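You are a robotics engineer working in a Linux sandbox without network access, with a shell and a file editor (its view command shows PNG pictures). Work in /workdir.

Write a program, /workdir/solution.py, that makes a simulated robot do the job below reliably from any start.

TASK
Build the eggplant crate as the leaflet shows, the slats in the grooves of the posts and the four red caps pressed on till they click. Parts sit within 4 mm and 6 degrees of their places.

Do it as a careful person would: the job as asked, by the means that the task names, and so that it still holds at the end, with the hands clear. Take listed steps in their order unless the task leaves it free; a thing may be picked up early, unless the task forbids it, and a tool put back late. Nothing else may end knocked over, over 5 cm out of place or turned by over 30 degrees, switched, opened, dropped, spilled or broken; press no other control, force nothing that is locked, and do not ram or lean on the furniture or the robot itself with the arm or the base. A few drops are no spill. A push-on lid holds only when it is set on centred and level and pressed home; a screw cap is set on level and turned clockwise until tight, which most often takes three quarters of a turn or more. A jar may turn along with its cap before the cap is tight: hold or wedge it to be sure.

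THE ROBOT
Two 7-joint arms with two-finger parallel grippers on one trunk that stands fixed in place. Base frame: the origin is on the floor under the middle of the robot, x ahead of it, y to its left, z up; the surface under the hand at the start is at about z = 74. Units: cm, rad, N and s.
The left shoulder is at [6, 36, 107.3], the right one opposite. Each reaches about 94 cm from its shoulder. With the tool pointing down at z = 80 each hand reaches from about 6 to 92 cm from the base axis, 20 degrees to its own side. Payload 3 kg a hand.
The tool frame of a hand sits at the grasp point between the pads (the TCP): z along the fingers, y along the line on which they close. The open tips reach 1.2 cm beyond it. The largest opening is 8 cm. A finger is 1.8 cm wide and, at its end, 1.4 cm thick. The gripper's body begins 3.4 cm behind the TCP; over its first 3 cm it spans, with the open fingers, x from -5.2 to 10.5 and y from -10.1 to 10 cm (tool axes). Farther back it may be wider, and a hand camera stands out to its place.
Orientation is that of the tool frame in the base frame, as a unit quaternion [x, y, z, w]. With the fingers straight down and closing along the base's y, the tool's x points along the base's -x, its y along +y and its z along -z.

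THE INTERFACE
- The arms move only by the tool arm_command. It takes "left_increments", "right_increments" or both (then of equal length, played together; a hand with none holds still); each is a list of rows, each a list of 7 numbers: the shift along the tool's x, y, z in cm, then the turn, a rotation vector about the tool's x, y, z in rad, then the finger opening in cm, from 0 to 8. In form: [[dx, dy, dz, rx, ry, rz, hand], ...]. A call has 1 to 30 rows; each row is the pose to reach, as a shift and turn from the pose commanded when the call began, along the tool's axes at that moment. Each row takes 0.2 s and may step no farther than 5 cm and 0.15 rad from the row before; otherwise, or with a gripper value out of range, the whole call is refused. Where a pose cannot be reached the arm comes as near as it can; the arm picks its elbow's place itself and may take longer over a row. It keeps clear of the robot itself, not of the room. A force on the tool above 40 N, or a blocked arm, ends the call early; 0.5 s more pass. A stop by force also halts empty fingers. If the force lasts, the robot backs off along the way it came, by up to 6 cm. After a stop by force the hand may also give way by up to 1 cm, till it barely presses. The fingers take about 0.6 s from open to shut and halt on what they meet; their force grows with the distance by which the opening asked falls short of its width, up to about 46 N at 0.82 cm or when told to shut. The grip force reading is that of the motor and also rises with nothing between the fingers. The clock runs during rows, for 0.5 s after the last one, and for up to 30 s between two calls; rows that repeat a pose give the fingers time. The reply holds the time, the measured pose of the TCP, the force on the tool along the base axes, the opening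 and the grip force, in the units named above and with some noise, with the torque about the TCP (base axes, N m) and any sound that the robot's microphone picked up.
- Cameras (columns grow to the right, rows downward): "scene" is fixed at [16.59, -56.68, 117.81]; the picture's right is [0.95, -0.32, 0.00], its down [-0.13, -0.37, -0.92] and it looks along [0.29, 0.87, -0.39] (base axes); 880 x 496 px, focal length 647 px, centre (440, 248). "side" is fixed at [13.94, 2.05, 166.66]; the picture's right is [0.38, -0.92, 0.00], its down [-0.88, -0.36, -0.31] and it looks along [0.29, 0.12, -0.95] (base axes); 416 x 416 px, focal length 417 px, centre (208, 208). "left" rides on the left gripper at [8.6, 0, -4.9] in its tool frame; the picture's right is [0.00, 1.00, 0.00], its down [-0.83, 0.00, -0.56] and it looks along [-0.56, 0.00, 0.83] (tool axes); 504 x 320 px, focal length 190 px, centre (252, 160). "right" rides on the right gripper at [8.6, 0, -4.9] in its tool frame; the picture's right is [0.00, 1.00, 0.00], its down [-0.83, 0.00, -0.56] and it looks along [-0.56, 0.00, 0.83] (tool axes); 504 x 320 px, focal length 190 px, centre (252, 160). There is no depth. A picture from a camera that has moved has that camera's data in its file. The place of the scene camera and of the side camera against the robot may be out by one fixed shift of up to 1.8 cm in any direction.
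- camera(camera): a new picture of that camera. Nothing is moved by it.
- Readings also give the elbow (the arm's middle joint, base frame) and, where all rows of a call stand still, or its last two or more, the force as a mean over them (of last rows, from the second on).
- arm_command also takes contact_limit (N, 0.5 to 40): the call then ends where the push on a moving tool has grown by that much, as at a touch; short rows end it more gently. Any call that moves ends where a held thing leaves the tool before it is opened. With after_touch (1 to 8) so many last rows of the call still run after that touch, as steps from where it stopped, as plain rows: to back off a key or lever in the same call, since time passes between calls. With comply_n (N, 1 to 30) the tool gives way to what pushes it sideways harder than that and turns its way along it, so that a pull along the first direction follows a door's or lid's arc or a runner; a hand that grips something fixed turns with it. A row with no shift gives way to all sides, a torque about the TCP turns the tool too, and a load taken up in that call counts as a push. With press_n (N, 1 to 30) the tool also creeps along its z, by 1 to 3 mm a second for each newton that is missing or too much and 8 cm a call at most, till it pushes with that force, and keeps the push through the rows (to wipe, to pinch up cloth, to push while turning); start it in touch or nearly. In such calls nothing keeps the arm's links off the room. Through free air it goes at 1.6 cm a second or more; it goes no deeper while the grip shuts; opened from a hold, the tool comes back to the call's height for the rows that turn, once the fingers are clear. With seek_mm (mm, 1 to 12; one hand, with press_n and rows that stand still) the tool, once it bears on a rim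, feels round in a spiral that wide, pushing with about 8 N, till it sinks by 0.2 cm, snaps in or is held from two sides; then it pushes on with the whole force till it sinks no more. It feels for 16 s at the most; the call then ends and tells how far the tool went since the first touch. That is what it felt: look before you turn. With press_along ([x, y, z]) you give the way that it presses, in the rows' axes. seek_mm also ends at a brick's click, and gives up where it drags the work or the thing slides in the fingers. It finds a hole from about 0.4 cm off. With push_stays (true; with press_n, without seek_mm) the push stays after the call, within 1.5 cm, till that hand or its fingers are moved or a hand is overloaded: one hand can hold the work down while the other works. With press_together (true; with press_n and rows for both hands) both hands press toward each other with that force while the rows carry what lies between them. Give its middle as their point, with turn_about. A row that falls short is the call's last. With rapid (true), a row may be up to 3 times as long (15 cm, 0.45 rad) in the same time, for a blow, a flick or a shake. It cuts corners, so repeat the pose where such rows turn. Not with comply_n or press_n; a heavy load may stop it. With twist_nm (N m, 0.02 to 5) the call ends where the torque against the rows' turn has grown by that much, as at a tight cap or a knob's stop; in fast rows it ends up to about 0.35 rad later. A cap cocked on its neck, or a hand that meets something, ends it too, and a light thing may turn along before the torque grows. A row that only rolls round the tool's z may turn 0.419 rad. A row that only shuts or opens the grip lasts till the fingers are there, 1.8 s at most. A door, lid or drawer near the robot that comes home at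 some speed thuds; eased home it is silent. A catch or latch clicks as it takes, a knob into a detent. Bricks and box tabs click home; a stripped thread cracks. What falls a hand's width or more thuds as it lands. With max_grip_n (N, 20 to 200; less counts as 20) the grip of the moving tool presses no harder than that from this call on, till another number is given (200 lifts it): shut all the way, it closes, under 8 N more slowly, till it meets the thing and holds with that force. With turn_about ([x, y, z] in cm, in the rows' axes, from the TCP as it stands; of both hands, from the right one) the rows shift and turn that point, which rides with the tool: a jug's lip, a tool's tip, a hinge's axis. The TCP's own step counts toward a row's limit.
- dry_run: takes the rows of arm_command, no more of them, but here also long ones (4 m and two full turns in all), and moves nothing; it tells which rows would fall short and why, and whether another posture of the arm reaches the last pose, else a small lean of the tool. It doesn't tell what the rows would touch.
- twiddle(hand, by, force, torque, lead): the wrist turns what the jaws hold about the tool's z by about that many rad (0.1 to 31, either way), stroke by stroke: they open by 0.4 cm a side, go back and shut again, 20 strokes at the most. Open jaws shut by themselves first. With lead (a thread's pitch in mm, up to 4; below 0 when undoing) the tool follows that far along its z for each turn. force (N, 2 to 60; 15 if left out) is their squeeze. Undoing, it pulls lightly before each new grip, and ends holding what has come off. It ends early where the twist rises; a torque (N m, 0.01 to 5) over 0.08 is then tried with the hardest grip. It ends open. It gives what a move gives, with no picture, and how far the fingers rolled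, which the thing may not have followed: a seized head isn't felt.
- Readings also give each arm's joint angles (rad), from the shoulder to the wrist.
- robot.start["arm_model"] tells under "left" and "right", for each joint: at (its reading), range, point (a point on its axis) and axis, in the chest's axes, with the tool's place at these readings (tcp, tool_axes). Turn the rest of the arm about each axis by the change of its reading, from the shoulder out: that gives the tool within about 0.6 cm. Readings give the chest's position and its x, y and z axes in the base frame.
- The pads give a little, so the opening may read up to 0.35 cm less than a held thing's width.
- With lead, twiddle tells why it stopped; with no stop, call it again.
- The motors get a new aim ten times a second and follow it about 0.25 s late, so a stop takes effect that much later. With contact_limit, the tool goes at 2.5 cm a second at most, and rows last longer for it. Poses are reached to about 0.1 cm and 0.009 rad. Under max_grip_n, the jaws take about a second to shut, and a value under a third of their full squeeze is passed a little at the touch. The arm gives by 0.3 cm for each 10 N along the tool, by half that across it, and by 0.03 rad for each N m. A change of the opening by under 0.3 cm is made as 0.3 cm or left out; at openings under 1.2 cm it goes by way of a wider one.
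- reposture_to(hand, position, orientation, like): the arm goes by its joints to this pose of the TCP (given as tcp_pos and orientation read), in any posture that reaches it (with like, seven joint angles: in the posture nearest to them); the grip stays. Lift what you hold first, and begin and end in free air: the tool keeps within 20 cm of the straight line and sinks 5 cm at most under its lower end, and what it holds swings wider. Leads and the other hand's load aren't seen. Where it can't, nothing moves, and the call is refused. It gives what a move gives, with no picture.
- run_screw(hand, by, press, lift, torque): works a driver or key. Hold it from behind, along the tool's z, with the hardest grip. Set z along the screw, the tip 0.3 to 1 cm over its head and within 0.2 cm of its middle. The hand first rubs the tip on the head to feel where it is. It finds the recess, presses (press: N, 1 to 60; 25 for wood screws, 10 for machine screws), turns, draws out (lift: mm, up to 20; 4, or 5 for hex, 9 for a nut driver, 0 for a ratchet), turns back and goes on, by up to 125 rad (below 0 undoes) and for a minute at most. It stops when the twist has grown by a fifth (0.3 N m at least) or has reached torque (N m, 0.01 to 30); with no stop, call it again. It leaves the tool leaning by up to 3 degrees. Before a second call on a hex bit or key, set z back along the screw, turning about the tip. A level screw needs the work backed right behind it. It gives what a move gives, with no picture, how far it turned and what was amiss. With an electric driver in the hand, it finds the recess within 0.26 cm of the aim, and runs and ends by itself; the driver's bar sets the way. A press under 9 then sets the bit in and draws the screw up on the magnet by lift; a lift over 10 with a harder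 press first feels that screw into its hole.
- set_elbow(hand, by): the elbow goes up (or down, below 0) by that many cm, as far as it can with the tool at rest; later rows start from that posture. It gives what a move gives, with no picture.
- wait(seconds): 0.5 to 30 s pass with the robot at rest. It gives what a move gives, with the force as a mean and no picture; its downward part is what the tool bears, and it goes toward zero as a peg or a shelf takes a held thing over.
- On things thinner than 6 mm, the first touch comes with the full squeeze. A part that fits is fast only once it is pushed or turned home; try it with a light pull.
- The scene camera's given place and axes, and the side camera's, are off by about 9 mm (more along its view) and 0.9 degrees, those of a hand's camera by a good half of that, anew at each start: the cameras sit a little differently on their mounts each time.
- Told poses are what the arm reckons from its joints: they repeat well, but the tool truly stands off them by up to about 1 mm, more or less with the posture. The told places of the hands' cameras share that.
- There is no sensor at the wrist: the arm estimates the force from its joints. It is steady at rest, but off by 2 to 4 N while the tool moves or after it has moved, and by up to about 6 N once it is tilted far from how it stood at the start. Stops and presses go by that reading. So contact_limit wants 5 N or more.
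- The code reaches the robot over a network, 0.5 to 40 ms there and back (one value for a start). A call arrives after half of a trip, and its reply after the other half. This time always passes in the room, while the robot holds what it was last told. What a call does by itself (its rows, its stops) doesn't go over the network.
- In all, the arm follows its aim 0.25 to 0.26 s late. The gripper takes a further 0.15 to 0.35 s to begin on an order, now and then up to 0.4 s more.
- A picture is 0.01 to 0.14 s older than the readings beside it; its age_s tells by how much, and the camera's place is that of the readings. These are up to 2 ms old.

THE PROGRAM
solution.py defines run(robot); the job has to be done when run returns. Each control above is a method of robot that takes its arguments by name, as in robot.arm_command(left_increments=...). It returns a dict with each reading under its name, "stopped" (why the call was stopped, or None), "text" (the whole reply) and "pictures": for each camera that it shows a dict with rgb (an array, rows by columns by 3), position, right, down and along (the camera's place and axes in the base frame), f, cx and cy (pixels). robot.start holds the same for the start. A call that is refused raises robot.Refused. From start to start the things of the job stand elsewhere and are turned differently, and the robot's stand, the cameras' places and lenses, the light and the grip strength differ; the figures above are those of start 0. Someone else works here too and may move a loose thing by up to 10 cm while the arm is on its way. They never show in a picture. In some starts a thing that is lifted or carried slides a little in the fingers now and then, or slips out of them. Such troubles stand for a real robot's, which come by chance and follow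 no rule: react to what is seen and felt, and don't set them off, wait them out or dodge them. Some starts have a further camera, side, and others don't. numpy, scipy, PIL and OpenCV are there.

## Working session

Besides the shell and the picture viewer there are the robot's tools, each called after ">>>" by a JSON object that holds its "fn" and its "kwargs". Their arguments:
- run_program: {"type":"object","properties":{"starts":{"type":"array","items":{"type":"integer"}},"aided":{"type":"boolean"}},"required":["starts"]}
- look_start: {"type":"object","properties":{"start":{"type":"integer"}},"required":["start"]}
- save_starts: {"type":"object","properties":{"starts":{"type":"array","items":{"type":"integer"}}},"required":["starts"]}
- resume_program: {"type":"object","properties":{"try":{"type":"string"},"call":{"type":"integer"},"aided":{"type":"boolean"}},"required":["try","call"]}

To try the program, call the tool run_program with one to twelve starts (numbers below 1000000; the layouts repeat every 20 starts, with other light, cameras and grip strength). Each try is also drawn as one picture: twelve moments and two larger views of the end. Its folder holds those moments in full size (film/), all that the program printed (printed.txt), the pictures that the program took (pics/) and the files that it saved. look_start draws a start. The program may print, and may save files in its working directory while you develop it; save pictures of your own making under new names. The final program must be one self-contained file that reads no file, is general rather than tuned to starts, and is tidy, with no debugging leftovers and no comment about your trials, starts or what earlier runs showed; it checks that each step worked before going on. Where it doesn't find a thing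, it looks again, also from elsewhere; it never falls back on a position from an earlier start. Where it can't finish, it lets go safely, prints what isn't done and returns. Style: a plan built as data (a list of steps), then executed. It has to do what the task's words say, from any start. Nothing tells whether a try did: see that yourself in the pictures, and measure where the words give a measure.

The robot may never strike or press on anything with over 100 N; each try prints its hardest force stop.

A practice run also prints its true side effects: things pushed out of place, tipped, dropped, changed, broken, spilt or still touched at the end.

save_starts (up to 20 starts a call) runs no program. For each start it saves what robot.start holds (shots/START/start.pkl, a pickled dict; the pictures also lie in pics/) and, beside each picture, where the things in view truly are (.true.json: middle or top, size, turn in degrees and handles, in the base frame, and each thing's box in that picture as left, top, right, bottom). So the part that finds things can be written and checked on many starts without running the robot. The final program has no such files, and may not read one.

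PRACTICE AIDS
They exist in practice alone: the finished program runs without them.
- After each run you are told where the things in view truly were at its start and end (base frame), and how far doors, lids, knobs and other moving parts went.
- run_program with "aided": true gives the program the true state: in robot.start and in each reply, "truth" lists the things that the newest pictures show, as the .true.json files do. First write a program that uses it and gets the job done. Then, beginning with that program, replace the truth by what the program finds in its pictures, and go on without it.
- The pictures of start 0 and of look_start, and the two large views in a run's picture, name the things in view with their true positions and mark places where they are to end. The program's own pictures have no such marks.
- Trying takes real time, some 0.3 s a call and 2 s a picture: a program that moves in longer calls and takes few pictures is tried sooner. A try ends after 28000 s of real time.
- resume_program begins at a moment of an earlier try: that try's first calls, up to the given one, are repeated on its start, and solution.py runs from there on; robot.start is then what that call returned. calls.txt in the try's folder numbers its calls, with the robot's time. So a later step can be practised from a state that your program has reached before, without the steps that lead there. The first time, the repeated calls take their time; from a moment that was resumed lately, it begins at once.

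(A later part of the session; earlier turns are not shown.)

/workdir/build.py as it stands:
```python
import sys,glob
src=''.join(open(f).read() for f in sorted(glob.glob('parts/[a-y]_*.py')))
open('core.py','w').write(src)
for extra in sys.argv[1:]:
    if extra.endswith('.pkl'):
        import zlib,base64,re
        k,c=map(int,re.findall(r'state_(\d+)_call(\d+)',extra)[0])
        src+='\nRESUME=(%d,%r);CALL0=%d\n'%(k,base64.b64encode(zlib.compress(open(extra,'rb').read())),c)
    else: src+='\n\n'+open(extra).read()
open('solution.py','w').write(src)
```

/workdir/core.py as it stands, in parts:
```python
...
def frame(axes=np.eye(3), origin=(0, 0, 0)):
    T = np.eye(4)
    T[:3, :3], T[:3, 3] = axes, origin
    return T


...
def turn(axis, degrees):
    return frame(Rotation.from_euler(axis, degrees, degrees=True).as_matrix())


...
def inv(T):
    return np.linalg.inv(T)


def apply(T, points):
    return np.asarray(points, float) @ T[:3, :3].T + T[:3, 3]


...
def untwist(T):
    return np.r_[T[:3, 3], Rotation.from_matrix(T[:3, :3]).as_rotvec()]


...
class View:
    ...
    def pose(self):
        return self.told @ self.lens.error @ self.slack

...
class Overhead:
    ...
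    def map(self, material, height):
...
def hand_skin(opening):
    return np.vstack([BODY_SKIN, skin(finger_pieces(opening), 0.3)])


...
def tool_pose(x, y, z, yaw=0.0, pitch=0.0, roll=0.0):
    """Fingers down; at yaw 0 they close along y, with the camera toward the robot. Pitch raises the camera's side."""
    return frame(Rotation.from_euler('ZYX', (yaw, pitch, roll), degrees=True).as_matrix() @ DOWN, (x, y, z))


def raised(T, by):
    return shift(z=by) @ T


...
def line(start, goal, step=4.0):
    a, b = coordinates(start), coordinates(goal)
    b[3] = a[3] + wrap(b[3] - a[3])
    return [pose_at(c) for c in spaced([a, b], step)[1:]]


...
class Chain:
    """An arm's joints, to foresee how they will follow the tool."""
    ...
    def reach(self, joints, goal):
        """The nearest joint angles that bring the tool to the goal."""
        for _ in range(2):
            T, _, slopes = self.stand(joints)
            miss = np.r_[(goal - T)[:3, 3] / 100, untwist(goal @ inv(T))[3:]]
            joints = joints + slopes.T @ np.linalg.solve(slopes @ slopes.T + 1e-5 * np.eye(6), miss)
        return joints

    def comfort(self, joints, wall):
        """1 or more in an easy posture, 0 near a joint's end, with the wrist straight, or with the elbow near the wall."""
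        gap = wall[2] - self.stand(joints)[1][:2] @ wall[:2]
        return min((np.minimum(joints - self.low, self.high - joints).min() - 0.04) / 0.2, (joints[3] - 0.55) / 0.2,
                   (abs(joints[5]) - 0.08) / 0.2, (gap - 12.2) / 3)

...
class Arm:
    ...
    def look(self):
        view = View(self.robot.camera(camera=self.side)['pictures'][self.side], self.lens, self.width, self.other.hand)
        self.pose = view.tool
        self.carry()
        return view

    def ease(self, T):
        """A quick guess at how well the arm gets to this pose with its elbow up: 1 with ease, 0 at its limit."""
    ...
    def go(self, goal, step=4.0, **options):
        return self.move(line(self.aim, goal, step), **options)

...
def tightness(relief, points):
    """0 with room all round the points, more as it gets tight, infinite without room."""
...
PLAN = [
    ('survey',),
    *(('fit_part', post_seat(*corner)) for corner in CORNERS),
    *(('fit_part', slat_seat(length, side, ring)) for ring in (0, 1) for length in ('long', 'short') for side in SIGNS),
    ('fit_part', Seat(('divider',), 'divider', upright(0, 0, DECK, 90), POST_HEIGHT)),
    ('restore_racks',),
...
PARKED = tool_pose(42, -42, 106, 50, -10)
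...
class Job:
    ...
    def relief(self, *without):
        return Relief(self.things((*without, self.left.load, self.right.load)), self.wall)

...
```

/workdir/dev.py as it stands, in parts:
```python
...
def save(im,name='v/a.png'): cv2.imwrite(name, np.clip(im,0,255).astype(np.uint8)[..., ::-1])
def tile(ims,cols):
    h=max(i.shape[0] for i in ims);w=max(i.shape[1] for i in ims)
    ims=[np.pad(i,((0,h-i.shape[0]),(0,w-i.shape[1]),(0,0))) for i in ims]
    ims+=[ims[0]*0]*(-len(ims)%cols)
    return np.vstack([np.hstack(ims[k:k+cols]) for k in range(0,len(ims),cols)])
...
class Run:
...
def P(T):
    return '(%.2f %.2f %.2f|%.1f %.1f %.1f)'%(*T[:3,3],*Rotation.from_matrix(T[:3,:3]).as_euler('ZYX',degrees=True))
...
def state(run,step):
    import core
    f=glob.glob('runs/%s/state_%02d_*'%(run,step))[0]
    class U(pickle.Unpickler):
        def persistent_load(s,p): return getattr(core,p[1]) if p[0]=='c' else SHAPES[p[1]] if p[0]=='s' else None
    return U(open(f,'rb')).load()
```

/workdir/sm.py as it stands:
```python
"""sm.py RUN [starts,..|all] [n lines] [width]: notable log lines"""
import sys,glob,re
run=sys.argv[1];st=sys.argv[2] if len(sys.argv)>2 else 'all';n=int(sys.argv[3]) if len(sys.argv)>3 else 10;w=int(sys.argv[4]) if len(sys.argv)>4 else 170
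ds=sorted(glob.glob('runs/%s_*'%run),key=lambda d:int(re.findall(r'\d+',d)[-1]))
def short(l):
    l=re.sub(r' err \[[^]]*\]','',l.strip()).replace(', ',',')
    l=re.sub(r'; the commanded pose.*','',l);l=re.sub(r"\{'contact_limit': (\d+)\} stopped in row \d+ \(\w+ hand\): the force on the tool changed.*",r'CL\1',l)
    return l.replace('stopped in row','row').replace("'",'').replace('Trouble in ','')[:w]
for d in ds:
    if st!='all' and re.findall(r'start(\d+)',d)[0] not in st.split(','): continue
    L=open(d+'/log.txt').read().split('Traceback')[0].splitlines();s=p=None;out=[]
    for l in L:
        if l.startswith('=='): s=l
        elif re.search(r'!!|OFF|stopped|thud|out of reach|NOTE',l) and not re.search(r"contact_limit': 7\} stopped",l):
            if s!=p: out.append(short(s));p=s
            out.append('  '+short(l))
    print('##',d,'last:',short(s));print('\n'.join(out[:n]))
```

>>> {"fn": "run_program", "kwargs": {"starts": [0,7,12,14,15,16], "aided": true}}

```text
start 0: the program ran to its end; ended at 295 s after 126 calls; force stops 0; side effects: cr long2 is still touched; picture: runs/015_start0/film.png
truly, at the start (base frame, cm): crate floor middle [54.3, 16.8, 75.6], turned -86.0 degrees; corner post middle [36.4, 22.7, 80.1], turned -92.0 degrees; corner post middle [36.2, 17.3, 80.1], turned -2.0 degrees; corner post middle [36.1, 11.9, 80.1], turned -92.0 degrees; corner post middle [35.9, 6.5, 80.1], turned 178.0 degrees; long slat middle [45.6, 43.6, 77.0], turned -13.0 degrees; short slat middle [39.7, -1.2, 77.0], turned -5.0 degrees; long slat middle [44.8, 40.3, 77.0], turned -13.0 degrees; short slat middle [39.4, -4.6, 77.0], turned -5.0 degrees; long slat middle [44.0, 36.9, 77.0], turned -13.0 degrees; short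 slat middle [39.1, -7.9, 77.0], turned -5.0 degrees; long slat middle [43.2, 33.6, 77.0], turned -13.0 degrees; short slat middle [38.8, -11.3, 77.0], turned -5.0 degrees; divider middle [38.5, -14.7, 78.9], turned -5.0 degrees; corner cap middle [29.8, 19.1, 75.2], turned -141.0 degrees; corner cap middle [29.7, 34.9, 74.8], turned -82.0 degrees
truly, at the end (base frame, cm): crate floor middle [54.3, 16.8, 75.6], turned -86.0 degrees; corner post middle [47.4, 25.9, 80.0], turned -87.0 degrees; corner post middle [48.7, 7.0, 80.0], turned 4.0 degrees; corner post middle [59.9, 26.8, 80.0], turned -176.0 degrees; corner post middle [61.0, 7.8, 80.0], turned 94.0 degrees; long slat middle [45.6, 43.6, 77.0], turned -13.0 degrees; short slat middle [39.7, -1.2, 77.0], turned -5.0 degrees; long slat middle [44.8, 40.3, 77.0], turned -13.0 degrees; short slat middle [39.4, -4.6, 77.0], turned -5.0 degrees; long slat middle [48.1, 16.5, 88.9], turned -86.0 degrees; short slat middle [39.1, -7.9, 77.0], turned -5.0 degrees; long slat middle [60.4, 17.3, 78.0], turned -87.0 degrees; short slat middle [38.8, -11.3, 77.0], turned -5.0 degrees; divider middle [38.5, -14.7, 78.9], turned -5.0 degrees; corner cap middle [29.8, 19.1, 75.2], turned -141.0 degrees; corner cap middle [29.7, 34.9, 74.8], turned -82.0 degrees
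FAILED Trouble('the right hand stopped on its way')
time 331

start 7: the program ran to its end; ended at 166 s after 73 calls; force stops 0; side effects: none; picture: runs/015_start7/film.png
truly, at the start (base frame, cm): crate floor middle [52.2, 19.3, 75.6], turned 178.0 degrees; corner post middle [36.5, 23.8, 80.1], turned -90.0 degrees; corner post middle [36.5, 18.4, 80.1], turned 0.0 degrees; corner post middle [36.5, 13.0, 80.1], turned -90.0 degrees; corner post middle [36.5, 7.6, 80.1], turned -180.0 degrees; long slat middle [43.8, 42.2, 77.0], turned -1.0 degrees; short slat middle [51.4, -2.0, 77.0], turned -2.0 degrees; long slat middle [43.7, 38.8, 77.0], turned -1.0 degrees; short slat middle [51.3, -5.4, 77.0], turned -2.0 degrees; long slat middle [43.7, 35.4, 77.0], turned -1.0 degrees; short slat middle [51.2, -8.8, 77.0], turned -2.0 degrees; long slat middle [43.6, 32.0, 77.0], turned -1.0 degrees; short slat middle [51.1, -12.2, 77.0], turned -2.0 degrees; divider middle [51.0, -15.6, 78.9], turned -2.0 degrees; corner cap middle [32.4, 48.1, 74.8], turned -174.0 degrees; corner cap middle [30.6, 34.7, 74.8], turned -12.0 degrees
truly, at the end (base frame, cm): crate floor middle [52.2, 19.3, 75.6], turned 178.0 degrees; corner post middle [42.9, 25.7, 80.0], turned -92.0 degrees; corner post middle [36.5, 18.4, 80.1], turned 0.0 degrees; corner post middle [42.5, 13.3, 80.0], turned -2.0 degrees; corner post middle [36.5, 7.6, 80.1], turned -180.0 degrees; long slat middle [43.8, 42.2, 77.0], turned -1.0 degrees; short slat middle [51.4, -2.0, 77.0], turned -2.0 degrees; long slat middle [43.7, 38.8, 77.0], turned -1.0 degrees; short slat middle [51.3, -5.4, 77.0], turned -2.0 degrees; long slat middle [43.7, 35.4, 77.0], turned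 -1.0 degrees; short slat middle [51.2, -8.8, 77.0], turned -2.0 degrees; long slat middle [43.6, 32.0, 77.0], turned -1.0 degrees; short slat middle [51.1, -12.2, 77.0], turned -2.0 degrees; divider middle [51.0, -15.6, 78.9], turned -2.0 degrees; corner cap middle [32.4, 48.1, 74.8], turned -174.0 degrees; corner cap middle [30.6, 34.7, 74.8], turned -12.0 degrees
FAILED Refused('it found no way there; nothing moved')
time 183

start 12: the program ran to its end; ended at 296 s after 125 calls; force stops 0; side effects: cr long2 is still touched; picture: runs/015_start12/film.png
truly, at the start (base frame, cm): crate floor middle [51.0, 17.0, 75.6], turned -89.0 degrees; corner post middle [36.5, 24.3, 80.1], turned -85.0 degrees; corner post middle [36.9, 18.9, 80.1], turned 5.0 degrees; corner post middle [37.4, 13.5, 80.1], turned -85.0 degrees; corner post middle [37.8, 8.1, 80.1], turned -175.0 degrees; long slat middle [46.3, 45.4, 77.0], turned -21.0 degrees; short slat middle [46.2, -4.9, 77.0], turned 27.0 degrees; long slat middle [45.0, 42.3, 77.0], turned -21.0 degrees; short slat middle [47.7, -8.0, 77.0], turned 27.0 degrees; long slat middle [43.8, 39.1, 77.0], turned -21.0 degrees; short slat middle [49.3, -11.0, 77.0], turned 27.0 degrees; long slat middle [42.5, 35.9, 77.0], turned -21.0 degrees; short slat middle [50.9, -14.0, 77.0], turned 27.0 degrees; divider middle [52.4, -17.0, 78.9], turned 27.0 degrees; corner cap middle [28.9, 34.8, 74.8], turned 59.0 degrees; corner cap middle [31.4, 18.4, 75.2], turned -85.0 degrees
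truly, at the end (base frame, cm): crate floor middle [51.1, 17.1, 75.6], turned -89.0 degrees; corner post middle [44.7, 26.4, 80.0], turned -89.0 degrees; corner post middle [57.5, 7.7, 80.0], turned 91.0 degrees; corner post middle [45.1, 7.5, 80.0], turned 1.0 degrees; corner post middle [57.1, 26.8, 80.0], turned -179.0 degrees; long slat middle [46.3, 45.5, 77.0], turned -21.0 degrees; short slat middle [46.2, -4.9, 77.0], turned 27.0 degrees; long slat middle [57.3, 17.4, 78.0], turned -88.0 degrees; short slat middle [47.7, -8.0, 77.0], turned 27.0 degrees; long slat middle [44.9, 17.0, 88.8], turned -89.0 degrees; short slat middle [49.3, -11.0, 77.0], turned 27.0 degrees; long slat middle [42.5, 36.0, 77.0], turned -21.0 degrees; short slat middle [50.9, -14.0, 77.0], turned 27.0 degrees; divider middle [52.4, -17.0, 78.9], turned 27.0 degrees; corner cap middle [28.9, 34.8, 74.8], turned 59.0 degrees; corner cap middle [31.4, 18.4, 75.2], turned -85.0 degrees
FAILED Trouble('the right hand stopped on its way')
time 335

start 14: the program ran to its end; ended at 704 s after 289 calls; force stops 0; side effects: none; picture: runs/015_start14/film.png
truly, at the start (base frame, cm): crate floor middle [63.6, 16.4, 75.6], turned -87.0 degrees; corner post middle [50.8, 23.4, 80.1], turned -91.0 degrees; corner post middle [50.8, 18.0, 80.1], turned -1.0 degrees; corner post middle [50.7, 12.6, 80.1], turned -91.0 degrees; corner post middle [50.6, 7.2, 80.1], turned 179.0 degrees; long slat middle [58.3, 41.3, 77.0], turned 1.0 degrees; short slat middle [60.8, -4.3, 77.0], turned 19.0 degrees; long slat middle [58.4, 37.9, 77.0], turned 1.0 degrees; short slat middle [61.9, -7.5, 77.0], turned 19.0 degrees; long slat middle [58.4, 34.5, 77.0], turned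 1.0 degrees; short slat middle [63.0, -10.7, 77.0], turned 19.0 degrees; long slat middle [58.5, 31.1, 77.0], turned 1.0 degrees; short slat middle [64.1, -13.9, 77.0], turned 19.0 degrees; divider middle [65.2, -17.2, 78.9], turned 19.0 degrees; corner cap middle [43.9, 32.6, 74.8], turned 151.0 degrees; corner cap middle [41.8, 24.3, 75.1], turned -118.0 degrees
truly, at the end (base frame, cm): crate floor middle [63.6, 16.5, 75.6], turned -87.0 degrees; corner post middle [70.3, 7.3, 80.0], turned 93.0 degrees; corner post middle [56.8, 25.6, 80.0], turned -87.0 degrees; corner post middle [57.9, 6.7, 80.0], turned 3.0 degrees; corner post middle [69.3, 26.3, 80.0], turned -177.0 degrees; long slat middle [57.4, 16.1, 78.0], turned -87.0 degrees; short slat middle [63.1, 26.0, 78.0], turned -177.0 degrees; long slat middle [69.8, 16.7, 78.0], turned -87.0 degrees; short slat middle [64.1, 7.0, 78.0], turned 3.0 degrees; long slat middle [57.3, 16.2, 82.4], turned -87.0 degrees; short slat middle [63.1, 26.0, 82.4], turned 3.0 degrees; long slat middle [69.8, 16.8, 82.4], turned -87.0 degrees; short slat middle [63.8, -18.0, 77.0], turned 19.0 degrees; divider middle [60.7, -22.7, 78.9], turned 19.0 degrees; corner cap middle [43.9, 32.6, 74.8], turned 151.0 degrees; corner cap middle [41.8, 24.3, 75.1], turned -118.0 degrees
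FAILED Trouble('no short slat can be taken')
time 798

start 15: the program ran to its end; ended at 528 s after 195 calls; force stops 0; side effects: cr long2 is still touched; picture: runs/015_start15/film.png
truly, at the start (base frame, cm): crate floor middle [62.0, 24.8, 75.6], turned -86.0 degrees; corner post middle [46.5, 33.8, 80.1], turned -90.0 degrees; corner post middle [46.5, 28.4, 80.1], turned 0.0 degrees; corner post middle [46.5, 23.0, 80.1], turned -90.0 degrees; corner post middle [46.5, 17.6, 80.1], turned -180.0 degrees; long slat middle [56.0, 51.5, 77.0], turned 1.0 degrees; short slat middle [55.9, 4.7, 77.0], turned -3.0 degrees; long slat middle [56.1, 48.1, 77.0], turned 1.0 degrees; short slat middle [55.7, 1.3, 77.0], turned -3.0 degrees; long slat middle [56.1, 44.7, 77.0], turned 1.0 degrees; short slat middle [55.5, -2.1, 77.0], turned -3.0 degrees; long slat middle [56.2, 41.3, 77.0], turned 1.0 degrees; short slat middle [55.3, -5.5, 77.0], turned -3.0 degrees; divider middle [55.1, -8.9, 78.9], turned -3.0 degrees; corner cap middle [41.3, 47.7, 74.8], turned -45.0 degrees; corner cap middle [54.7, 58.2, 74.8], turned 5.0 degrees
truly, at the end (base frame, cm): crate floor middle [62.0, 24.8, 75.6], turned -86.0 degrees; corner post middle [55.1, 33.9, 80.0], turned -87.0 degrees; corner post middle [56.5, 14.9, 80.0], turned 4.0 degrees; corner post middle [67.5, 34.7, 80.0], turned -176.0 degrees; corner post middle [68.8, 15.7, 80.0], turned 94.0 degrees; long slat middle [68.2, 25.2, 78.0], turned -86.0 degrees; short slat middle [55.9, 4.7, 77.0], turned -3.0 degrees; long slat middle [55.8, 24.4, 78.0], turned -86.0 degrees; short slat middle [55.7, 1.3, 77.0], turned -3.0 degrees; long slat middle [55.8, 24.3, 88.9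], turned -86.0 degrees; short slat middle [62.6, 15.3, 78.0], turned 4.0 degrees; long slat middle [68.1, 25.1, 82.4], turned -86.0 degrees; short slat middle [61.3, 34.2, 78.0], turned 4.0 degrees; divider middle [50.6, -8.7, 78.9], turned -3.0 degrees; corner cap middle [41.3, 47.7, 74.8], turned -45.0 degrees; corner cap middle [54.7, 58.2, 74.8], turned 5.0 degrees
FAILED Trouble('the right hand stopped on its way')
time 910

start 16: the program ran to its end; ended at 815 s after 340 calls; force stops 0; side effects: none; picture: runs/015_start16/film.png
truly, at the start (base frame, cm): crate floor middle [63.3, 18.9, 75.6], turned -89.0 degrees; corner post middle [51.5, 28.8, 80.1], turned -90.0 degrees; corner post middle [51.5, 23.4, 80.1], turned 0.0 degrees; corner post middle [51.5, 18.0, 80.1], turned -90.0 degrees; corner post middle [51.5, 12.6, 80.1], turned -180.0 degrees; long slat middle [64.5, 50.7, 77.0], turned 16.0 degrees; short slat middle [57.6, 1.3, 77.0], turned 34.0 degrees; long slat middle [65.5, 47.4, 77.0], turned 16.0 degrees; short slat middle [59.5, -1.6, 77.0], turned 34.0 degrees; long slat middle [66.4, 44.1, 77.0], turned 16.0 degrees; short slat middle [61.3, -4.4, 77.0], turned 34.0 degrees; long slat middle [67.4, 40.9, 77.0], turned 16.0 degrees; short slat middle [63.2, -7.2, 77.0], turned 34.0 degrees; divider middle [65.1, -10.1, 78.9], turned 34.0 degrees; corner cap middle [50.2, 46.6, 74.8], turned 43.0 degrees; corner cap middle [45.1, 7.0, 74.8], turned 51.0 degrees
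truly, at the end (base frame, cm): crate floor middle [63.6, 19.2, 75.6], turned -89.0 degrees; corner post middle [57.3, 28.7, 80.0], turned -89.0 degrees; corner post middle [57.5, 9.6, 80.0], turned 0.0 degrees; corner post middle [69.7, 28.9, 80.0], turned -179.0 degrees; corner post middle [69.9, 9.8, 80.0], turned 91.0 degrees; long slat middle [57.4, 19.3, 82.4], turned -89.0 degrees; short slat middle [63.7, 9.8, 78.0], turned 1.0 degrees; long slat middle [69.8, 19.4, 82.4], turned -89.0 degrees; short slat middle [63.5, 28.8, 78.0], turned 1.0 degrees; long slat middle [57.4, 19.3, 78.0], turned -90.0 degrees; short slat middle [63.7, 9.8, 82.4], turned 1.0 degrees; long slat middle [69.8, 19.4, 78.0], turned -89.0 degrees; short slat middle [63.6, 28.8, 82.4], turned 1.0 degrees; divider middle [63.7, 19.3, 79.9], turned 1.0 degrees; corner cap middle [57.5, 9.6, 85.6], turned -1.0 degrees; corner cap middle [69.7, 28.9, 85.6], turned -179.0 degrees
time 894
```

```bash
cd /workdir; for s in 0 7 12 15; do echo "## $s"; grep -v "^     " runs/015_start$s/log.txt | sed '/Traceback/,$d' | tail -5 | cut -c1-330; done; python sm.py 015 14,16 14
```

```text
## 0
  #123 l (42.08 37.46 78.20|-13.2 14.9 0.2) err [0.02, -0.01, -0.01] w 0.7 F [2.39, -1.32, 1.22] ey 36  
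  #124 l (42.07 37.43 80.72|-13.2 14.9 0.2) err [0.01, -0.04, 0.01] w 0.7 F [0.84, -0.84, -1.94] ey 36  
  #125 l (48.01 18.49 90.08|-86.1 15.0 0.0) err [0.08, 0.03, 0.04] w 0.7 F [-0.39, 0.87, -0.59] ey 32  
  #126 r (33.47 7.11 98.77|22.2 -32.9 -0.7) err [0.67, -3.85, 0.54] w 8.0 F [-3.4, -0.6, -0.5] ey -17  right hand out of reach, approached as far as the arm can: row 17 (row 17: the arm would meet the robot's body; short by 0.6 cm and 0.0 rad)
!! Trouble in fit_part the right hand stopped on its way
## 7
  #68 l (42.96 25.70 84.34|-92.2 14.4 0.1) err [0.07, -0.05, 0.04] w 3.6 F [-0.82, -0.63, -0.77] ey 38  
  #69 l (42.96 25.69 90.35|-92.1 14.6 -0.0) err [0.07, -0.06, 0.05] w 3.6 F [-0.27, -0.87, -2.05] ey 28  
== fit_part ('post', 1, -1) #71 t 181
   choose 0.7 post (36.55 7.51 75.94|-179.5 0.2 -0.1) grip (0.00 0.00 8.44|180.0 10.0 0.0) open 4.0 0.2s
  #72 r (27.54 20.07 91.95|20.0 -35.0 0.1) err [0.01, -0.04, -0.03] w 8.0 F [-0.91, 0.25, -1.07] ey -15  
## 12
  #122 l (43.82 39.43 78.33|-22.6 14.6 -4.9) err [0.11, 0.1, 0.08] w 0.7 F [0.92, 1.12, 0.97] ey 36  
  #123 l (43.75 39.43 80.84|-22.6 14.6 -4.9) err [0.04, 0.1, 0.09] w 0.7 F [-0.88, 2.1, -1.44] ey 36  
  #124 l (44.83 16.99 90.14|-88.6 15.2 0.1) err [-0.0, -0.01, -0.07] w 0.7 F [-1.79, 0.99, -0.65] ey 32  
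  #125 r (30.51 6.09 99.04|23.6 -32.7 -1.3) err [1.02, -5.36, 0.87] w 8.0 F [-0.6, -0.2, -1.2] ey -20  right hand out of reach, approached as far as the arm can: row 17 (row 17: the arm would meet the other arm; short by 2.0 cm and 0.017 rad)
!! Trouble in fit_part the right hand stopped on its way
## 15
  #192 l (58.10 44.79 78.26|1.4 14.6 0.6) err [0.01, 0.08, 0.02] w 0.7 F [0.69, -1.16, 0.84] ey 43  
  #193 l (58.09 44.75 80.75|1.4 14.7 0.6) err [-0.0, 0.04, 0.01] w 0.7 F [-0.43, 0.69, -0.08] ey 43  
  #194 l (55.87 22.26 90.19|-85.9 14.6 0.2) err [-0.0, 0.01, -0.0] w 0.7 F [-0.21, -2.49, 0.15] ey 35  
  #195 r (39.19 14.20 99.30|30.1 -34.8 -0.2) err [0.03, -0.51, -0.02] w 8.0 F [-2.7, -0.9, 2.3] ey -12  right hand out of reach, approached as far as the arm can: row 19 (row 19: the arm would meet the other arm; short by 0.6 cm and 0.0 rad)
!! Trouble in fit_part the right hand stopped on its way
## runs/015_start14 last: == slide short rack  #281 t 786
== survey #0 t 0
  truth #24 OFF corner post [50.8,23.4,80.1] d[-0.1,0.8,0.1] tilt 0; OFF corner post [50.8,18.0,80.1] d[0.1,0.8,0.1] tilt 0; OFF corner post [50.7,12.6,80.1] d[0.0,0.8,0.1]
== slide short rack  #239 t 719
  !! fit_part no short slat can be taken
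== slide short rack  #260 t 751
  !! fit_part no short slat can be taken
== slide short rack  #281 t 786
  !! fit_part no short slat can be taken
## runs/015_start16 last: == clear_hands #338 t 889
```

```bash
cd /workdir; grep -E "^==|choose|!!" runs/015_start14/log.txt | sed -n '14,50p' | cut -c1-150; cat > /tmp/t.py <<'E'
import sys;sys.path.insert(0,'/workdir')
from dev import *
def pts(ch,q):
    T,P_=np.eye(4),[]
    for R,p in zip(Rotation.from_rotvec(ch.axes*(q-ch.zero)[:,None]).as_matrix(),ch.points):
        P_.append(apply(T,p));T=T@frame(R,p-R@p)
    return np.array(P_),T@ch.tool
def seg(a,b): return np.linspace(a,b,30)
for s,k in (('015_start0',126),('015_start12',125),('015_start15',195),('015_start7',72)):
    r=Run(s);rep=r.tape[k-1][2];S={}
    for side in ('left','right'):
        p,T=pts(Chain(r.start,side),np.array(rep[side+'_joint angles']))
        S[side]=[seg(p[1],p[3]),seg(p[3],p[5]),seg(p[5],p[6]),seg(apply(T,(0,0,-20.7)),apply(T,(0,0,-6)))]
        print(s,side,np.round(p[[3,5,6]]).tolist(),rep[side+'_joint angles'])
    print(np.array([[cKDTree(a).query(b)[0].min() for a in S['right']] for b in S['left']]).round(1).tolist())
E
python /tmp/t.py
```

```text
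== fit_part ('short slat', -1, 0) #131 t 362
   choose 11.9 short slat (60.84 -4.39 74.82|18.9 0.0 -0.5) grip (-2.50 0.00 3.44|180.0 10.0 0.0) open 1.9 2.8s
== shift_divider  ('short slat', -1, 0) #131 t 365
   choose 11.9 short slat (60.84 -4.39 74.82|18.9 0.0 -0.5) grip (-2.50 0.00 3.44|180.0 10.0 0.0) open 1.9 2.1s
   choose 11.9 short slat (60.84 -4.39 74.82|18.9 0.0 -0.5) grip (-2.50 0.00 3.44|180.0 10.0 0.0) open 1.9 2.0s
== slide divider  #131 t 369
   choose 10.1 short slat (60.80 -4.37 74.80|18.9 0.0 -0.6) grip (-2.00 0.00 3.49|180.0 15.0 0.0) open 1.9 1.9s
== shift_divider  ('short slat', -1, 0) #140 t 393
== shift_rack short rack #140 t 393
== slide short rack  #140 t 393
== slide short rack  #140 t 393
== slide short rack  #140 t 393
== slide short rack  #140 t 393
== slide short rack  #140 t 393
== slide short rack  #140 t 394
== slide short rack  #140 t 394
== slide short rack  #140 t 394
== slide short rack  #140 t 394
== slide short rack  #140 t 394
== slide short rack  #140 t 394
== slide short rack  #140 t 395
== slide short rack  #140 t 395
== slide short rack  #140 t 395
== slide short rack  #140 t 395
== slide short rack  #140 t 395
== slide short rack  #140 t 395
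== slide short rack  #140 t 395
== slide short rack  #140 t 396
== slide short rack  #140 t 396
== slide short rack  #140 t 396
== slide short rack  #140 t 396
== slide short rack  #140 t 396
== slide short rack  #140 t 396
== slide short rack  #140 t 397
== slide short rack  #140 t 397
== slide short rack  #140 t 397
== slide short rack  #140 t 397
015_start0 left [[16.0, 32.0, 138.0], [42.0, 19.0, 112.0], [48.0, 16.0, 100.0]] [0.258, 0.079, 0.195, 2.445, -0.347, 0.782, -0.784]
015_start0 right [[-18.0, -17.0, 119.0], [16.0, 1.0, 111.0], [28.0, 5.0, 107.0]] [-0.389, -1.189, 1.52, 2.484, 1.347, 0.728, -0.117]
[[58.6, 34.5, 34.5, 33.7], [62.0, 29.2, 19.5, 18.7], [65.1, 31.2, 19.5, 18.3], [64.9, 34.6, 21.6, 19.7]]
015_start12 left [[14.0, 32.0, 139.0], [39.0, 18.0, 112.0], [45.0, 14.0, 100.0]] [0.375, 0.023, 0.14, 2.517, -0.337, 0.77, -0.77]
015_start12 right [[-20.0, -20.0, 118.0], [13.0, -0.0, 112.0], [25.0, 4.0, 107.0]] [-0.278, -1.237, 1.485, 2.55, 1.344, 0.771, -0.091]
[[61.7, 35.5, 35.2, 34.0], [62.9, 29.6, 19.3, 18.5], [62.9, 31.1, 19.3, 17.9], [61.5, 34.0, 21.0, 19.1]]
015_start15 left [[21.0, 35.0, 136.0], [49.0, 23.0, 112.0], [56.0, 20.0, 100.0]] [-0.25, 0.258, 0.579, 2.241, -0.515, 0.852, -0.803]
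015_start15 right [[-11.0, -12.0, 121.0], [22.0, 7.0, 112.0], [34.0, 11.0, 108.0]] [-0.667, -1.094, 1.637, 2.225, 1.4, 0.648, -0.311]
[[52.6, 30.9, 30.9, 31.6], [59.3, 28.1, 18.8, 18.2], [69.7, 31.8, 19.4, 18.1], [71.8, 36.0, 22.8, 20.8]]
015_start7 left [[7.0, 28.0, 139.0], [35.0, 24.0, 111.0], [43.0, 23.0, 100.0]] [-0.658, -0.258, 1.049, 2.724, -0.031, 0.632, -1.215]
015_start7 right [[-11.0, -15.0, 125.0], [12.0, 9.0, 105.0], [22.0, 18.0, 100.0]] [-0.613, -0.887, 1.932, 2.231, 0.756, 0.346, 0.552]
[[48.1, 27.1, 25.1, 21.6], [48.2, 25.6, 17.5, 17.0], [60.9, 27.3, 17.4, 17.4], [64.6, 32.8, 21.2, 19.1]]
```

```bash
cd /workdir; grep -E "^==|choose|!!" runs/015_start14/log.txt | uniq -w 22 -c | sed -n '20,50p' | cut -c1-150; cat > exp1.py <<'E'
def run(robot):
    L,R=Arm(robot,'left'),Arm(robot,'right');L.other,R.other=R,L
    def dry(arm,poses,op=2.0):
        rows=[[*map(float,untwist(inv(arm.aim)@T)),op] for T in poses]
        r=robot.dry_run(**{arm.side+'_increments':rows});return r
    def vice(y,roll): return frame(np.array([(0,0,1),(1,0,0),(0,1,0)]).T,(48,y,100))@turn('z',roll)
    R.go(PARKED)
    L.go(tool_pose(48,25,104,-90),opening=2)
    r=dry(R,[vice(-10,0)]);print({k:v for k,v in r.items() if k!='pictures'})
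    print(R.go(vice(-10,0),opening=2),R.joints,R.elbow,R.reply['text'][-200:] if R.reply['stopped'] else '')
    print(R.go(vice(2,0)),R.joints,R.elbow)
    for roll in (0,90,-90):
        print('roll',roll,R.go(vice(2,roll)),R.joints,R.elbow)
        for pitch in (0,20,-20):
            r=dry(L,[tool_pose(48,y,100,-90,pitch) for y in (20,14,12,10,9,8,7,6,5,4)]);print(pitch,r['text'][:420])
    R.go(vice(2,0));print(L.go(tool_pose(48,8,100,-90),1.0),L.pose[:3,3]);robot.camera(camera='scene');L.look();R.look()
E
python build.py exp1.py
```

```text
      1 == shift_divider  ('short slat', -1, 0) #140 t 393
      1 == shift_rack short rack #140 t 393
    627 == slide short rack  #140 t 393
      1 == fit_part ('short slat', 1, 0) #156 t 532
      1    choose 3.9 short slat (61.94 -7.57 74.82|19.0 0.1 0.4) grip (1.00 0.00 3.37|180.0 -5.0 0.0) open 2.1999999999999997 2.1s
      1 == fit_part ('long slat', -1, 1) #175 t 575
      1    choose 2.2 long slat (58.37 34.42 74.80|0.9 0.0 0.5) grip (2.00 0.00 3.44|0.0 10.0 0.0) open 1.9 0.4s
      1 == fit_part ('long slat', 1, 1) #191 t 613
      1    choose 1.2 long slat (58.44 31.05 74.79|0.9 0.0 0.7) grip (2.00 0.00 3.44|0.0 10.0 0.0) open 1.9 0.1s
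      1 == fit_part ('short slat', -1, 1) #213 t 655
      1    choose 5.1 short slat (63.06 -10.78 74.82|18.9 0.0 0.2) grip (3.00 0.00 3.44|0.0 10.0 0.0) open 2.1999999999999997 1.2s
      1 == fit_part ('short slat', 1, 1) #230 t 702
      1    choose: none
      1 == shift_divider  ('short slat', 1, 1) #230 t 703
      1 == shift_rack short rack #230 t 703
      1 == slide short rack  #230 t 703
      1    choose 8.4 short slat (63.96 -15.01 74.88|19.1 0.1 -0.3) grip (3.00 0.00 3.37|0.0 5.0 0.0) open 2.1999999999999997 0.7s
      1 == shift_divider  ('short slat', 1, 1) #239 t 719
      1 == shift_rack short rack #239 t 719
      1 == slide short rack  #239 t 719
      1    choose: none
      1 !! Trouble in fit_part no short slat can be taken
      1 == take_stock #247 t 730
      1 == fit_part ('short slat', 1, 1) #252 t 737
      1    choose: none
      1 == shift_divider  ('short slat', 1, 1) #252 t 738
      1 == shift_rack short rack #252 t 738
      1 == slide short rack  #252 t 738
      1    choose: none
      1 == shift_divider  ('short slat', 1, 1) #260 t 751
      1 == shift_rack short rack #260 t 751
```

>>> {"fn": "run_program", "kwargs": {"starts": [0], "aided": true}}

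```text
start 0: the program ran to its end; ended at 28 s after 22 calls; force stops 0; side effects: none; picture: runs/016_start0/film.png
truly, at the start (base frame, cm): crate floor middle [54.3, 16.8, 75.6], turned -86.0 degrees; corner post middle [36.4, 22.7, 80.1], turned -92.0 degrees; corner post middle [36.2, 17.3, 80.1], turned -2.0 degrees; corner post middle [36.1, 11.9, 80.1], turned -92.0 degrees; corner post middle [35.9, 6.5, 80.1], turned 178.0 degrees; long slat middle [45.6, 43.6, 77.0], turned -13.0 degrees; short slat middle [39.7, -1.2, 77.0], turned -5.0 degrees; long slat middle [44.8, 40.3, 77.0], turned -13.0 degrees; short slat middle [39.4, -4.6, 77.0], turned -5.0 degrees; long slat middle [44.0, 36.9, 77.0], turned -13.0 degrees; short slat middle [39.1, -7.9, 77.0], turned -5.0 degrees; long slat middle [43.2, 33.6, 77.0], turned -13.0 degrees; short slat middle [38.8, -11.3, 77.0], turned -5.0 degrees; divider middle [38.5, -14.7, 78.9], turned -5.0 degrees; corner cap middle [29.8, 19.1, 75.2], turned -141.0 degrees; corner cap middle [29.7, 34.9, 74.8], turned -82.0 degrees
truly, at the end (base frame, cm): crate floor middle [54.3, 16.8, 75.6], turned -86.0 degrees; corner post middle [36.4, 22.7, 80.1], turned -92.0 degrees; corner post middle [36.2, 17.3, 80.1], turned -2.0 degrees; corner post middle [36.1, 11.9, 80.1], turned -92.0 degrees; corner post middle [35.9, 6.5, 80.1], turned 178.0 degrees; long slat middle [45.6, 43.6, 77.0], turned -13.0 degrees; short slat middle [39.7, -1.2, 77.0], turned -5.0 degrees; long slat middle [44.8, 40.3, 77.0], turned -13.0 degrees; short slat middle [39.4, -4.6, 77.0], turned -5.0 degrees; long slat middle [44.0, 36.9, 77.0], turned -13.0 degrees; short slat middle [39.1, -7.9, 77.0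], turned -5.0 degrees; long slat middle [43.2, 33.6, 77.0], turned -13.0 degrees; short slat middle [38.8, -11.3, 77.0], turned -5.0 degrees; divider middle [38.5, -14.7, 78.9], turned -5.0 degrees; corner cap middle [29.8, 19.1, 75.2], turned -141.0 degrees; corner cap middle [29.7, 34.9, 74.8], turned -82.0 degrees
post', 'centre': [36.2, 17.3, 80.1], 'size': [2.4, 2.4, 11.2], 'yaw': -2.0, 'tilt': 0, 'foot_top_z': [74.5, 85.6]}, {'name': 'corner post', 'centre': [36.1, 11.9, 80.1], 'size': [2.4, 2.4, 11.2], 'yaw': -92.0, 'tilt': 0, 'foot_top_z': [74.5, 85.6]}, {'name': 'corner post', 'centre': [35.9, 6.5, 80.1], 'size': [2.4, 2.4, 11.2], 'yaw': 178.0, 'tilt': 0, 'foot_top_z': [74.5, 85.6]}, {'name': 'long slat', 'centre': [45.6, 43.6, 77.0], 'size': [17.8, 0.7, 4.4], 'yaw': -13.0, 'tilt': 0, 'foot_top_z': [74.8, 79.2]}, {'name': 'short slat', 'centre': [39.7, -1.2, 77.0], 'size': [11.2, 0.7, 4.4], 'yaw': -5.0, 'tilt': 0, 'foot_top_z': [74.8, 79.2]}, {'name': 'long slat', 'centre': [44.8, 40.3, 77.0], 'size': [17.8, 0.7, 4.4], 'yaw': -13.0, 'tilt': 0, 'foot_top_z': [74.8, 79.2]}, {'name': 'short slat', 'centre': [39.4, -4.6, 77.0], 'size': [11.2, 0.7, 4.4], 'yaw': -5.0, 'tilt': 0, 'foot_top_z': [74.8, 79.2]}, {'name': 'long slat', 'centre': [44.0, 36.9, 77.0], 'size': [17.8, 0.7, 4.4], 'yaw': -13.0, 'tilt': 0, 'foot_top_z': [74.8, 79.2]}, {'name': 'short slat', 'centre': [39.1, -7.9, 77.0], 'size': [11.2, 0.7, 4.4], 'yaw': -5.0, 'tilt': 0, 'foot_top_z': [74.8, 79.2]}, {'name': 'long slat', 'centre': [43.2, 33.6, 77.0], 'size': [17.8, 0.7, 4.4], 'yaw': -13.0, 'tilt': 0, 'foot_top_z': [74.8, 79.2]}, {'name': 'short slat', 'centre': [38.8, -11.3, 77.0], 'size': [11.2, 0.7, 4.4], 'yaw': -5.0, 'tilt': 0, 'foot_top_z': [74.8, 79.2]}, {'name': 'divider', 'centre': [38.5, -14.7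, 78.9], 'size': [11.4, 0.7, 8.2], 'yaw': -5.0, 'tilt': 0, 'foot_top_z': [74.8, 83.0]}, {'name': 'corner cap', 'centre': [29.8, 19.1, 75.2], 'size': [3.1, 3.1, 1.6], 'yaw': -141.0, 'tilt': 0, 'foot_top_z': [74.4, 76.0]}, {'name': 'corner cap', 'centre': [29.7, 34.9, 74.8], 'size': [3.1, 3.1, 1.6], 'yaw': -82.0, 'tilt': 0, 'foot_top_z': [74.0, 75.6]}]}
True [ 0.569  0.152 -0.435  2.503  1.721  1.559  0.504] [ 18.1  -32.4  137.38] 
True [ 0.759  0.223 -0.335  2.395  1.981  1.414  0.518] [ 18.51 -27.9  136.4 ]
roll 0 True [ 0.759  0.223 -0.335  2.395  1.981  1.414  0.518] [ 18.51 -27.9  136.4 ]
0 every row is in reach
20 every row is in reach
-20 every row is in reach
roll 90 True [ 0.501  0.215 -0.073  2.388  1.95   1.367  2.077] [ 19.2  -29.41 136.41]
0 every row is in reach
20 every row is in reach
-20 every row is in reach
roll -90 False [0.208 0.22  0.225 2.386 1.922 1.319 2.072] [ 20.11 -31.2  136.4 ]
0 every row is in reach
20 every row is in reach
-20 every row is in reach
True [47.97  7.95 99.93]
```

```bash
cd /workdir; head -c 500 runs/016_start0/printed.txt; ls runs/016_start0/pics runs/016_start0/film | head -30; python - <<'E'
from dev import *
fs=sorted(glob.glob('runs/016_start0/pics/*.png'))[-3:]
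save(tile([np.array(Image.open(f).convert('RGB'))[:400,100:700] if 'scene' in f else np.array(Image.open(f).convert('RGB')) for f in fs],3))
E
```

```text
{'stopped': None, 'text': 'every row is in reach', 'every row is in reach': '', 'truth': [{'name': 'crate floor', 'centre': [54.3, 16.8, 75.6], 'size': [21.8, 15.2, 3.2], 'yaw': -86.0, 'tilt': 0, 'foot_top_z': [74.0, 77.2]}, {'name': 'corner post', 'centre': [36.4, 22.7, 80.1], 'size': [2.4, 2.4, 11.2], 'yaw': -92.0, 'tilt': 0, 'foot_top_z': [74.5, 85.6]}, {'name': 'corner post', 'centre': [36.2, 17.3, 80.1], 'size': [2.4, 2.4, 11.2], 'yaw': -2.0, 'tilt': 0, 'foot_top_z': [74.5, 85.6]}, {'name':runs/016_start0/film:
00_0s.png
01_6s.png
02_6s.png
03_13s.png
04_13s.png
05_19s.png
06_19s.png
07_28s.png
08_28s.png
09_28s.png
10_28s.png
11_28s.png

runs/016_start0/pics:
000_left.json
000_left.png
000_right.json
000_right.png
000_scene.json
000_scene.png
000_side.json
000_side.png
024_scene.json
024_scene.png
025_left.json
025_left.png
026_right.json
026_right.png
```

View /workdir/v/a.png

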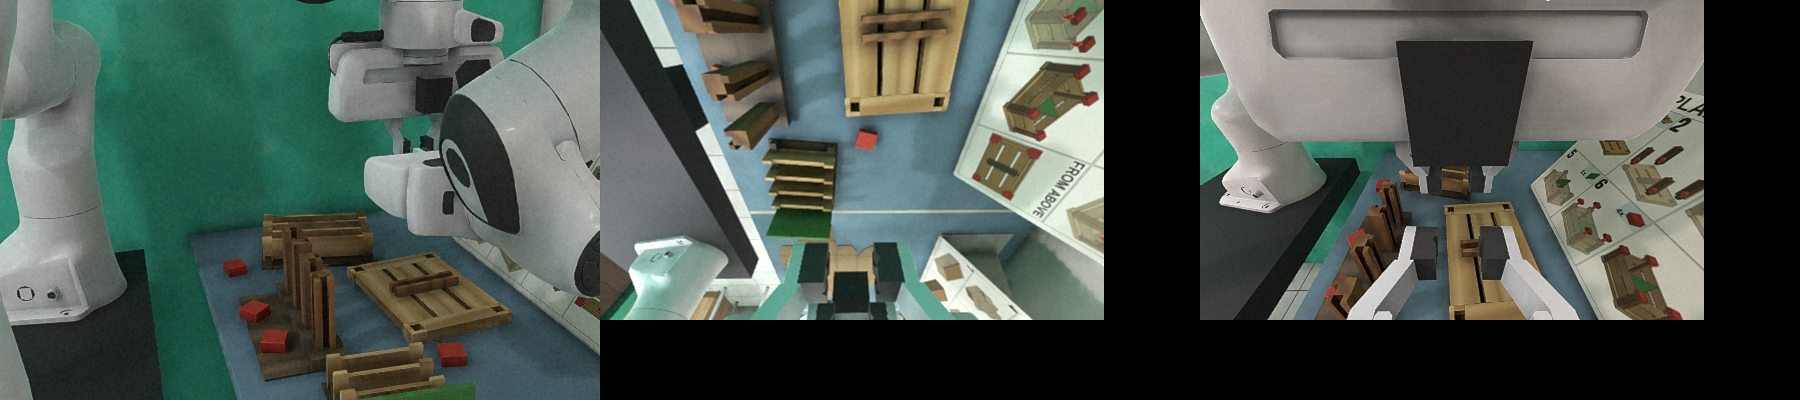

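```bash
cd /workdir; cat > /tmp/t.py <<'E'
import sys;sys.path.insert(0,'/workdir')
from dev import *
j=state('015_start14',12);seat=PLAN[12][1];arm=j.left
part=[p for p in j.parts if p.kind=='short slat' and p not in j.seated.values()][0]
print(P(part.pose),[P(p.pose) for p in j.parts if p.kind=='divider'],P(j.fixtures['short rack'].pose))
rel=j.relief(part)
for yaw in (0,180):
  for pitch in (-30,-20,-10,0,10,20,30):
    row=[]
    for x in (-3,0,3):
        T=part.pose@tool_pose(x,0,3.4,yaw,pitch)
        q=arm.joints
        for U in line(arm.pose,T): q=arm.chain.reach(q,U)
        row.append('t%3.0f e%.1f/%.1f c%.1f q4 %.2f'%(min(99,tightness(rel,apply(T,hand_skin(1.9)))),arm.ease(T),arm.ease(raised(T,14)),arm.chain.comfort(q,j.wall),q[3]))
    print(yaw,pitch,' | '.join(row))
print(arm.chain.low,arm.chain.high)
E
python /tmp/t.py
```

```text
(64.04 -14.08 74.81|19.2 0.0 -0.1) ['(60.86 -18.76 74.82|18.8 -0.2 -0.5)'] (62.97 -10.85 74.01|18.9 0.0 -0.0)
0 -30 t 99 e0.3/0.6 c2.1 q4 1.43 | t 99 e0.5/0.7 c2.4 q4 1.36 | t 99 e0.6/0.8 c2.7 q4 1.28
0 -20 t 99 e0.8/1.0 c3.0 q4 1.39 | t 99 e0.9/1.0 c3.1 q4 1.31 | t 99 e0.9/1.0 c3.1 q4 1.22
0 -10 t 99 e1.0/1.0 c3.4 q4 1.32 | t 99 e0.9/1.0 c3.3 q4 1.23 | t 99 e0.6/0.7 c2.8 q4 1.11
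0 0 t 99 e0.9/1.0 c3.3 q4 1.22 | t 99 e0.5/0.6 c2.8 q4 1.10 | t 99 e0.2/0.2 c2.0 q4 0.95
0 10 t 99 e0.5/0.5 c2.7 q4 1.08 | t 99 e0.1/0.1 c1.8 q4 0.92 | t  1 e-0.3/-0.3 c0.4 q4 0.63
0 20 t 99 e-0.0/0.0 c1.6 q4 0.86 | t 99 e-0.4/-0.4 c-0.3 q4 0.50 | t  1 e-0.9/-0.8 c-0.3 q4 0.48
0 30 t 99 e-0.5/-0.5 c-1.9 q4 0.17 | t 99 e-1.0/-0.9 c-4.4 q4 -0.34 | t  1 e-1.4/-1.4 c-3.8 q4 -0.21
180 -30 t 99 e-0.5/-0.5 c1.2 q4 0.79 | t 99 e-1.0/-0.9 c-3.7 q4 -0.19 | t  1 e-1.4/-1.4 c-0.5 q4 0.45
180 -20 t 99 e-0.0/0.0 c1.5 q4 0.85 | t 99 e-0.4/-0.4 c-1.0 q4 0.34 | t  1 e-0.9/-0.8 c-1.4 q4 0.27
180 -10 t 99 e0.5/0.5 c2.4 q4 1.06 | t 99 e0.1/0.1 c1.7 q4 0.89 | t  1 e-0.3/-0.3 c0.2 q4 0.58
180 0 t 99 e0.9/1.0 c2.8 q4 1.19 | t 99 e0.5/0.6 c2.5 q4 1.08 | t 99 e0.2/0.2 c1.9 q4 0.92
180 10 t 99 e1.0/1.0 c3.1 q4 1.29 | t 99 e0.9/1.0 c2.9 q4 1.19 | t 99 e0.6/0.7 c2.6 q4 1.08
180 20 t 99 e1.0/1.0 c3.3 q4 1.35 | t 99 e1.0/1.0 c3.1 q4 1.27 | t 99 e0.9/1.0 c2.9 q4 1.18
180 30 t 99 e1.0/1.0 c3.5 q4 1.38 | t 99 e1.0/1.0 c3.3 q4 1.31 | t 99 e1.0/1.0 c3.1 q4 1.23
[-2.86234 -1.72788 -2.86234  0.10472 -2.86234 -0.57596 -3.64774] [2.86234 1.72788 2.86234 3.03687 2.86234 3.12414 2.07694]
```

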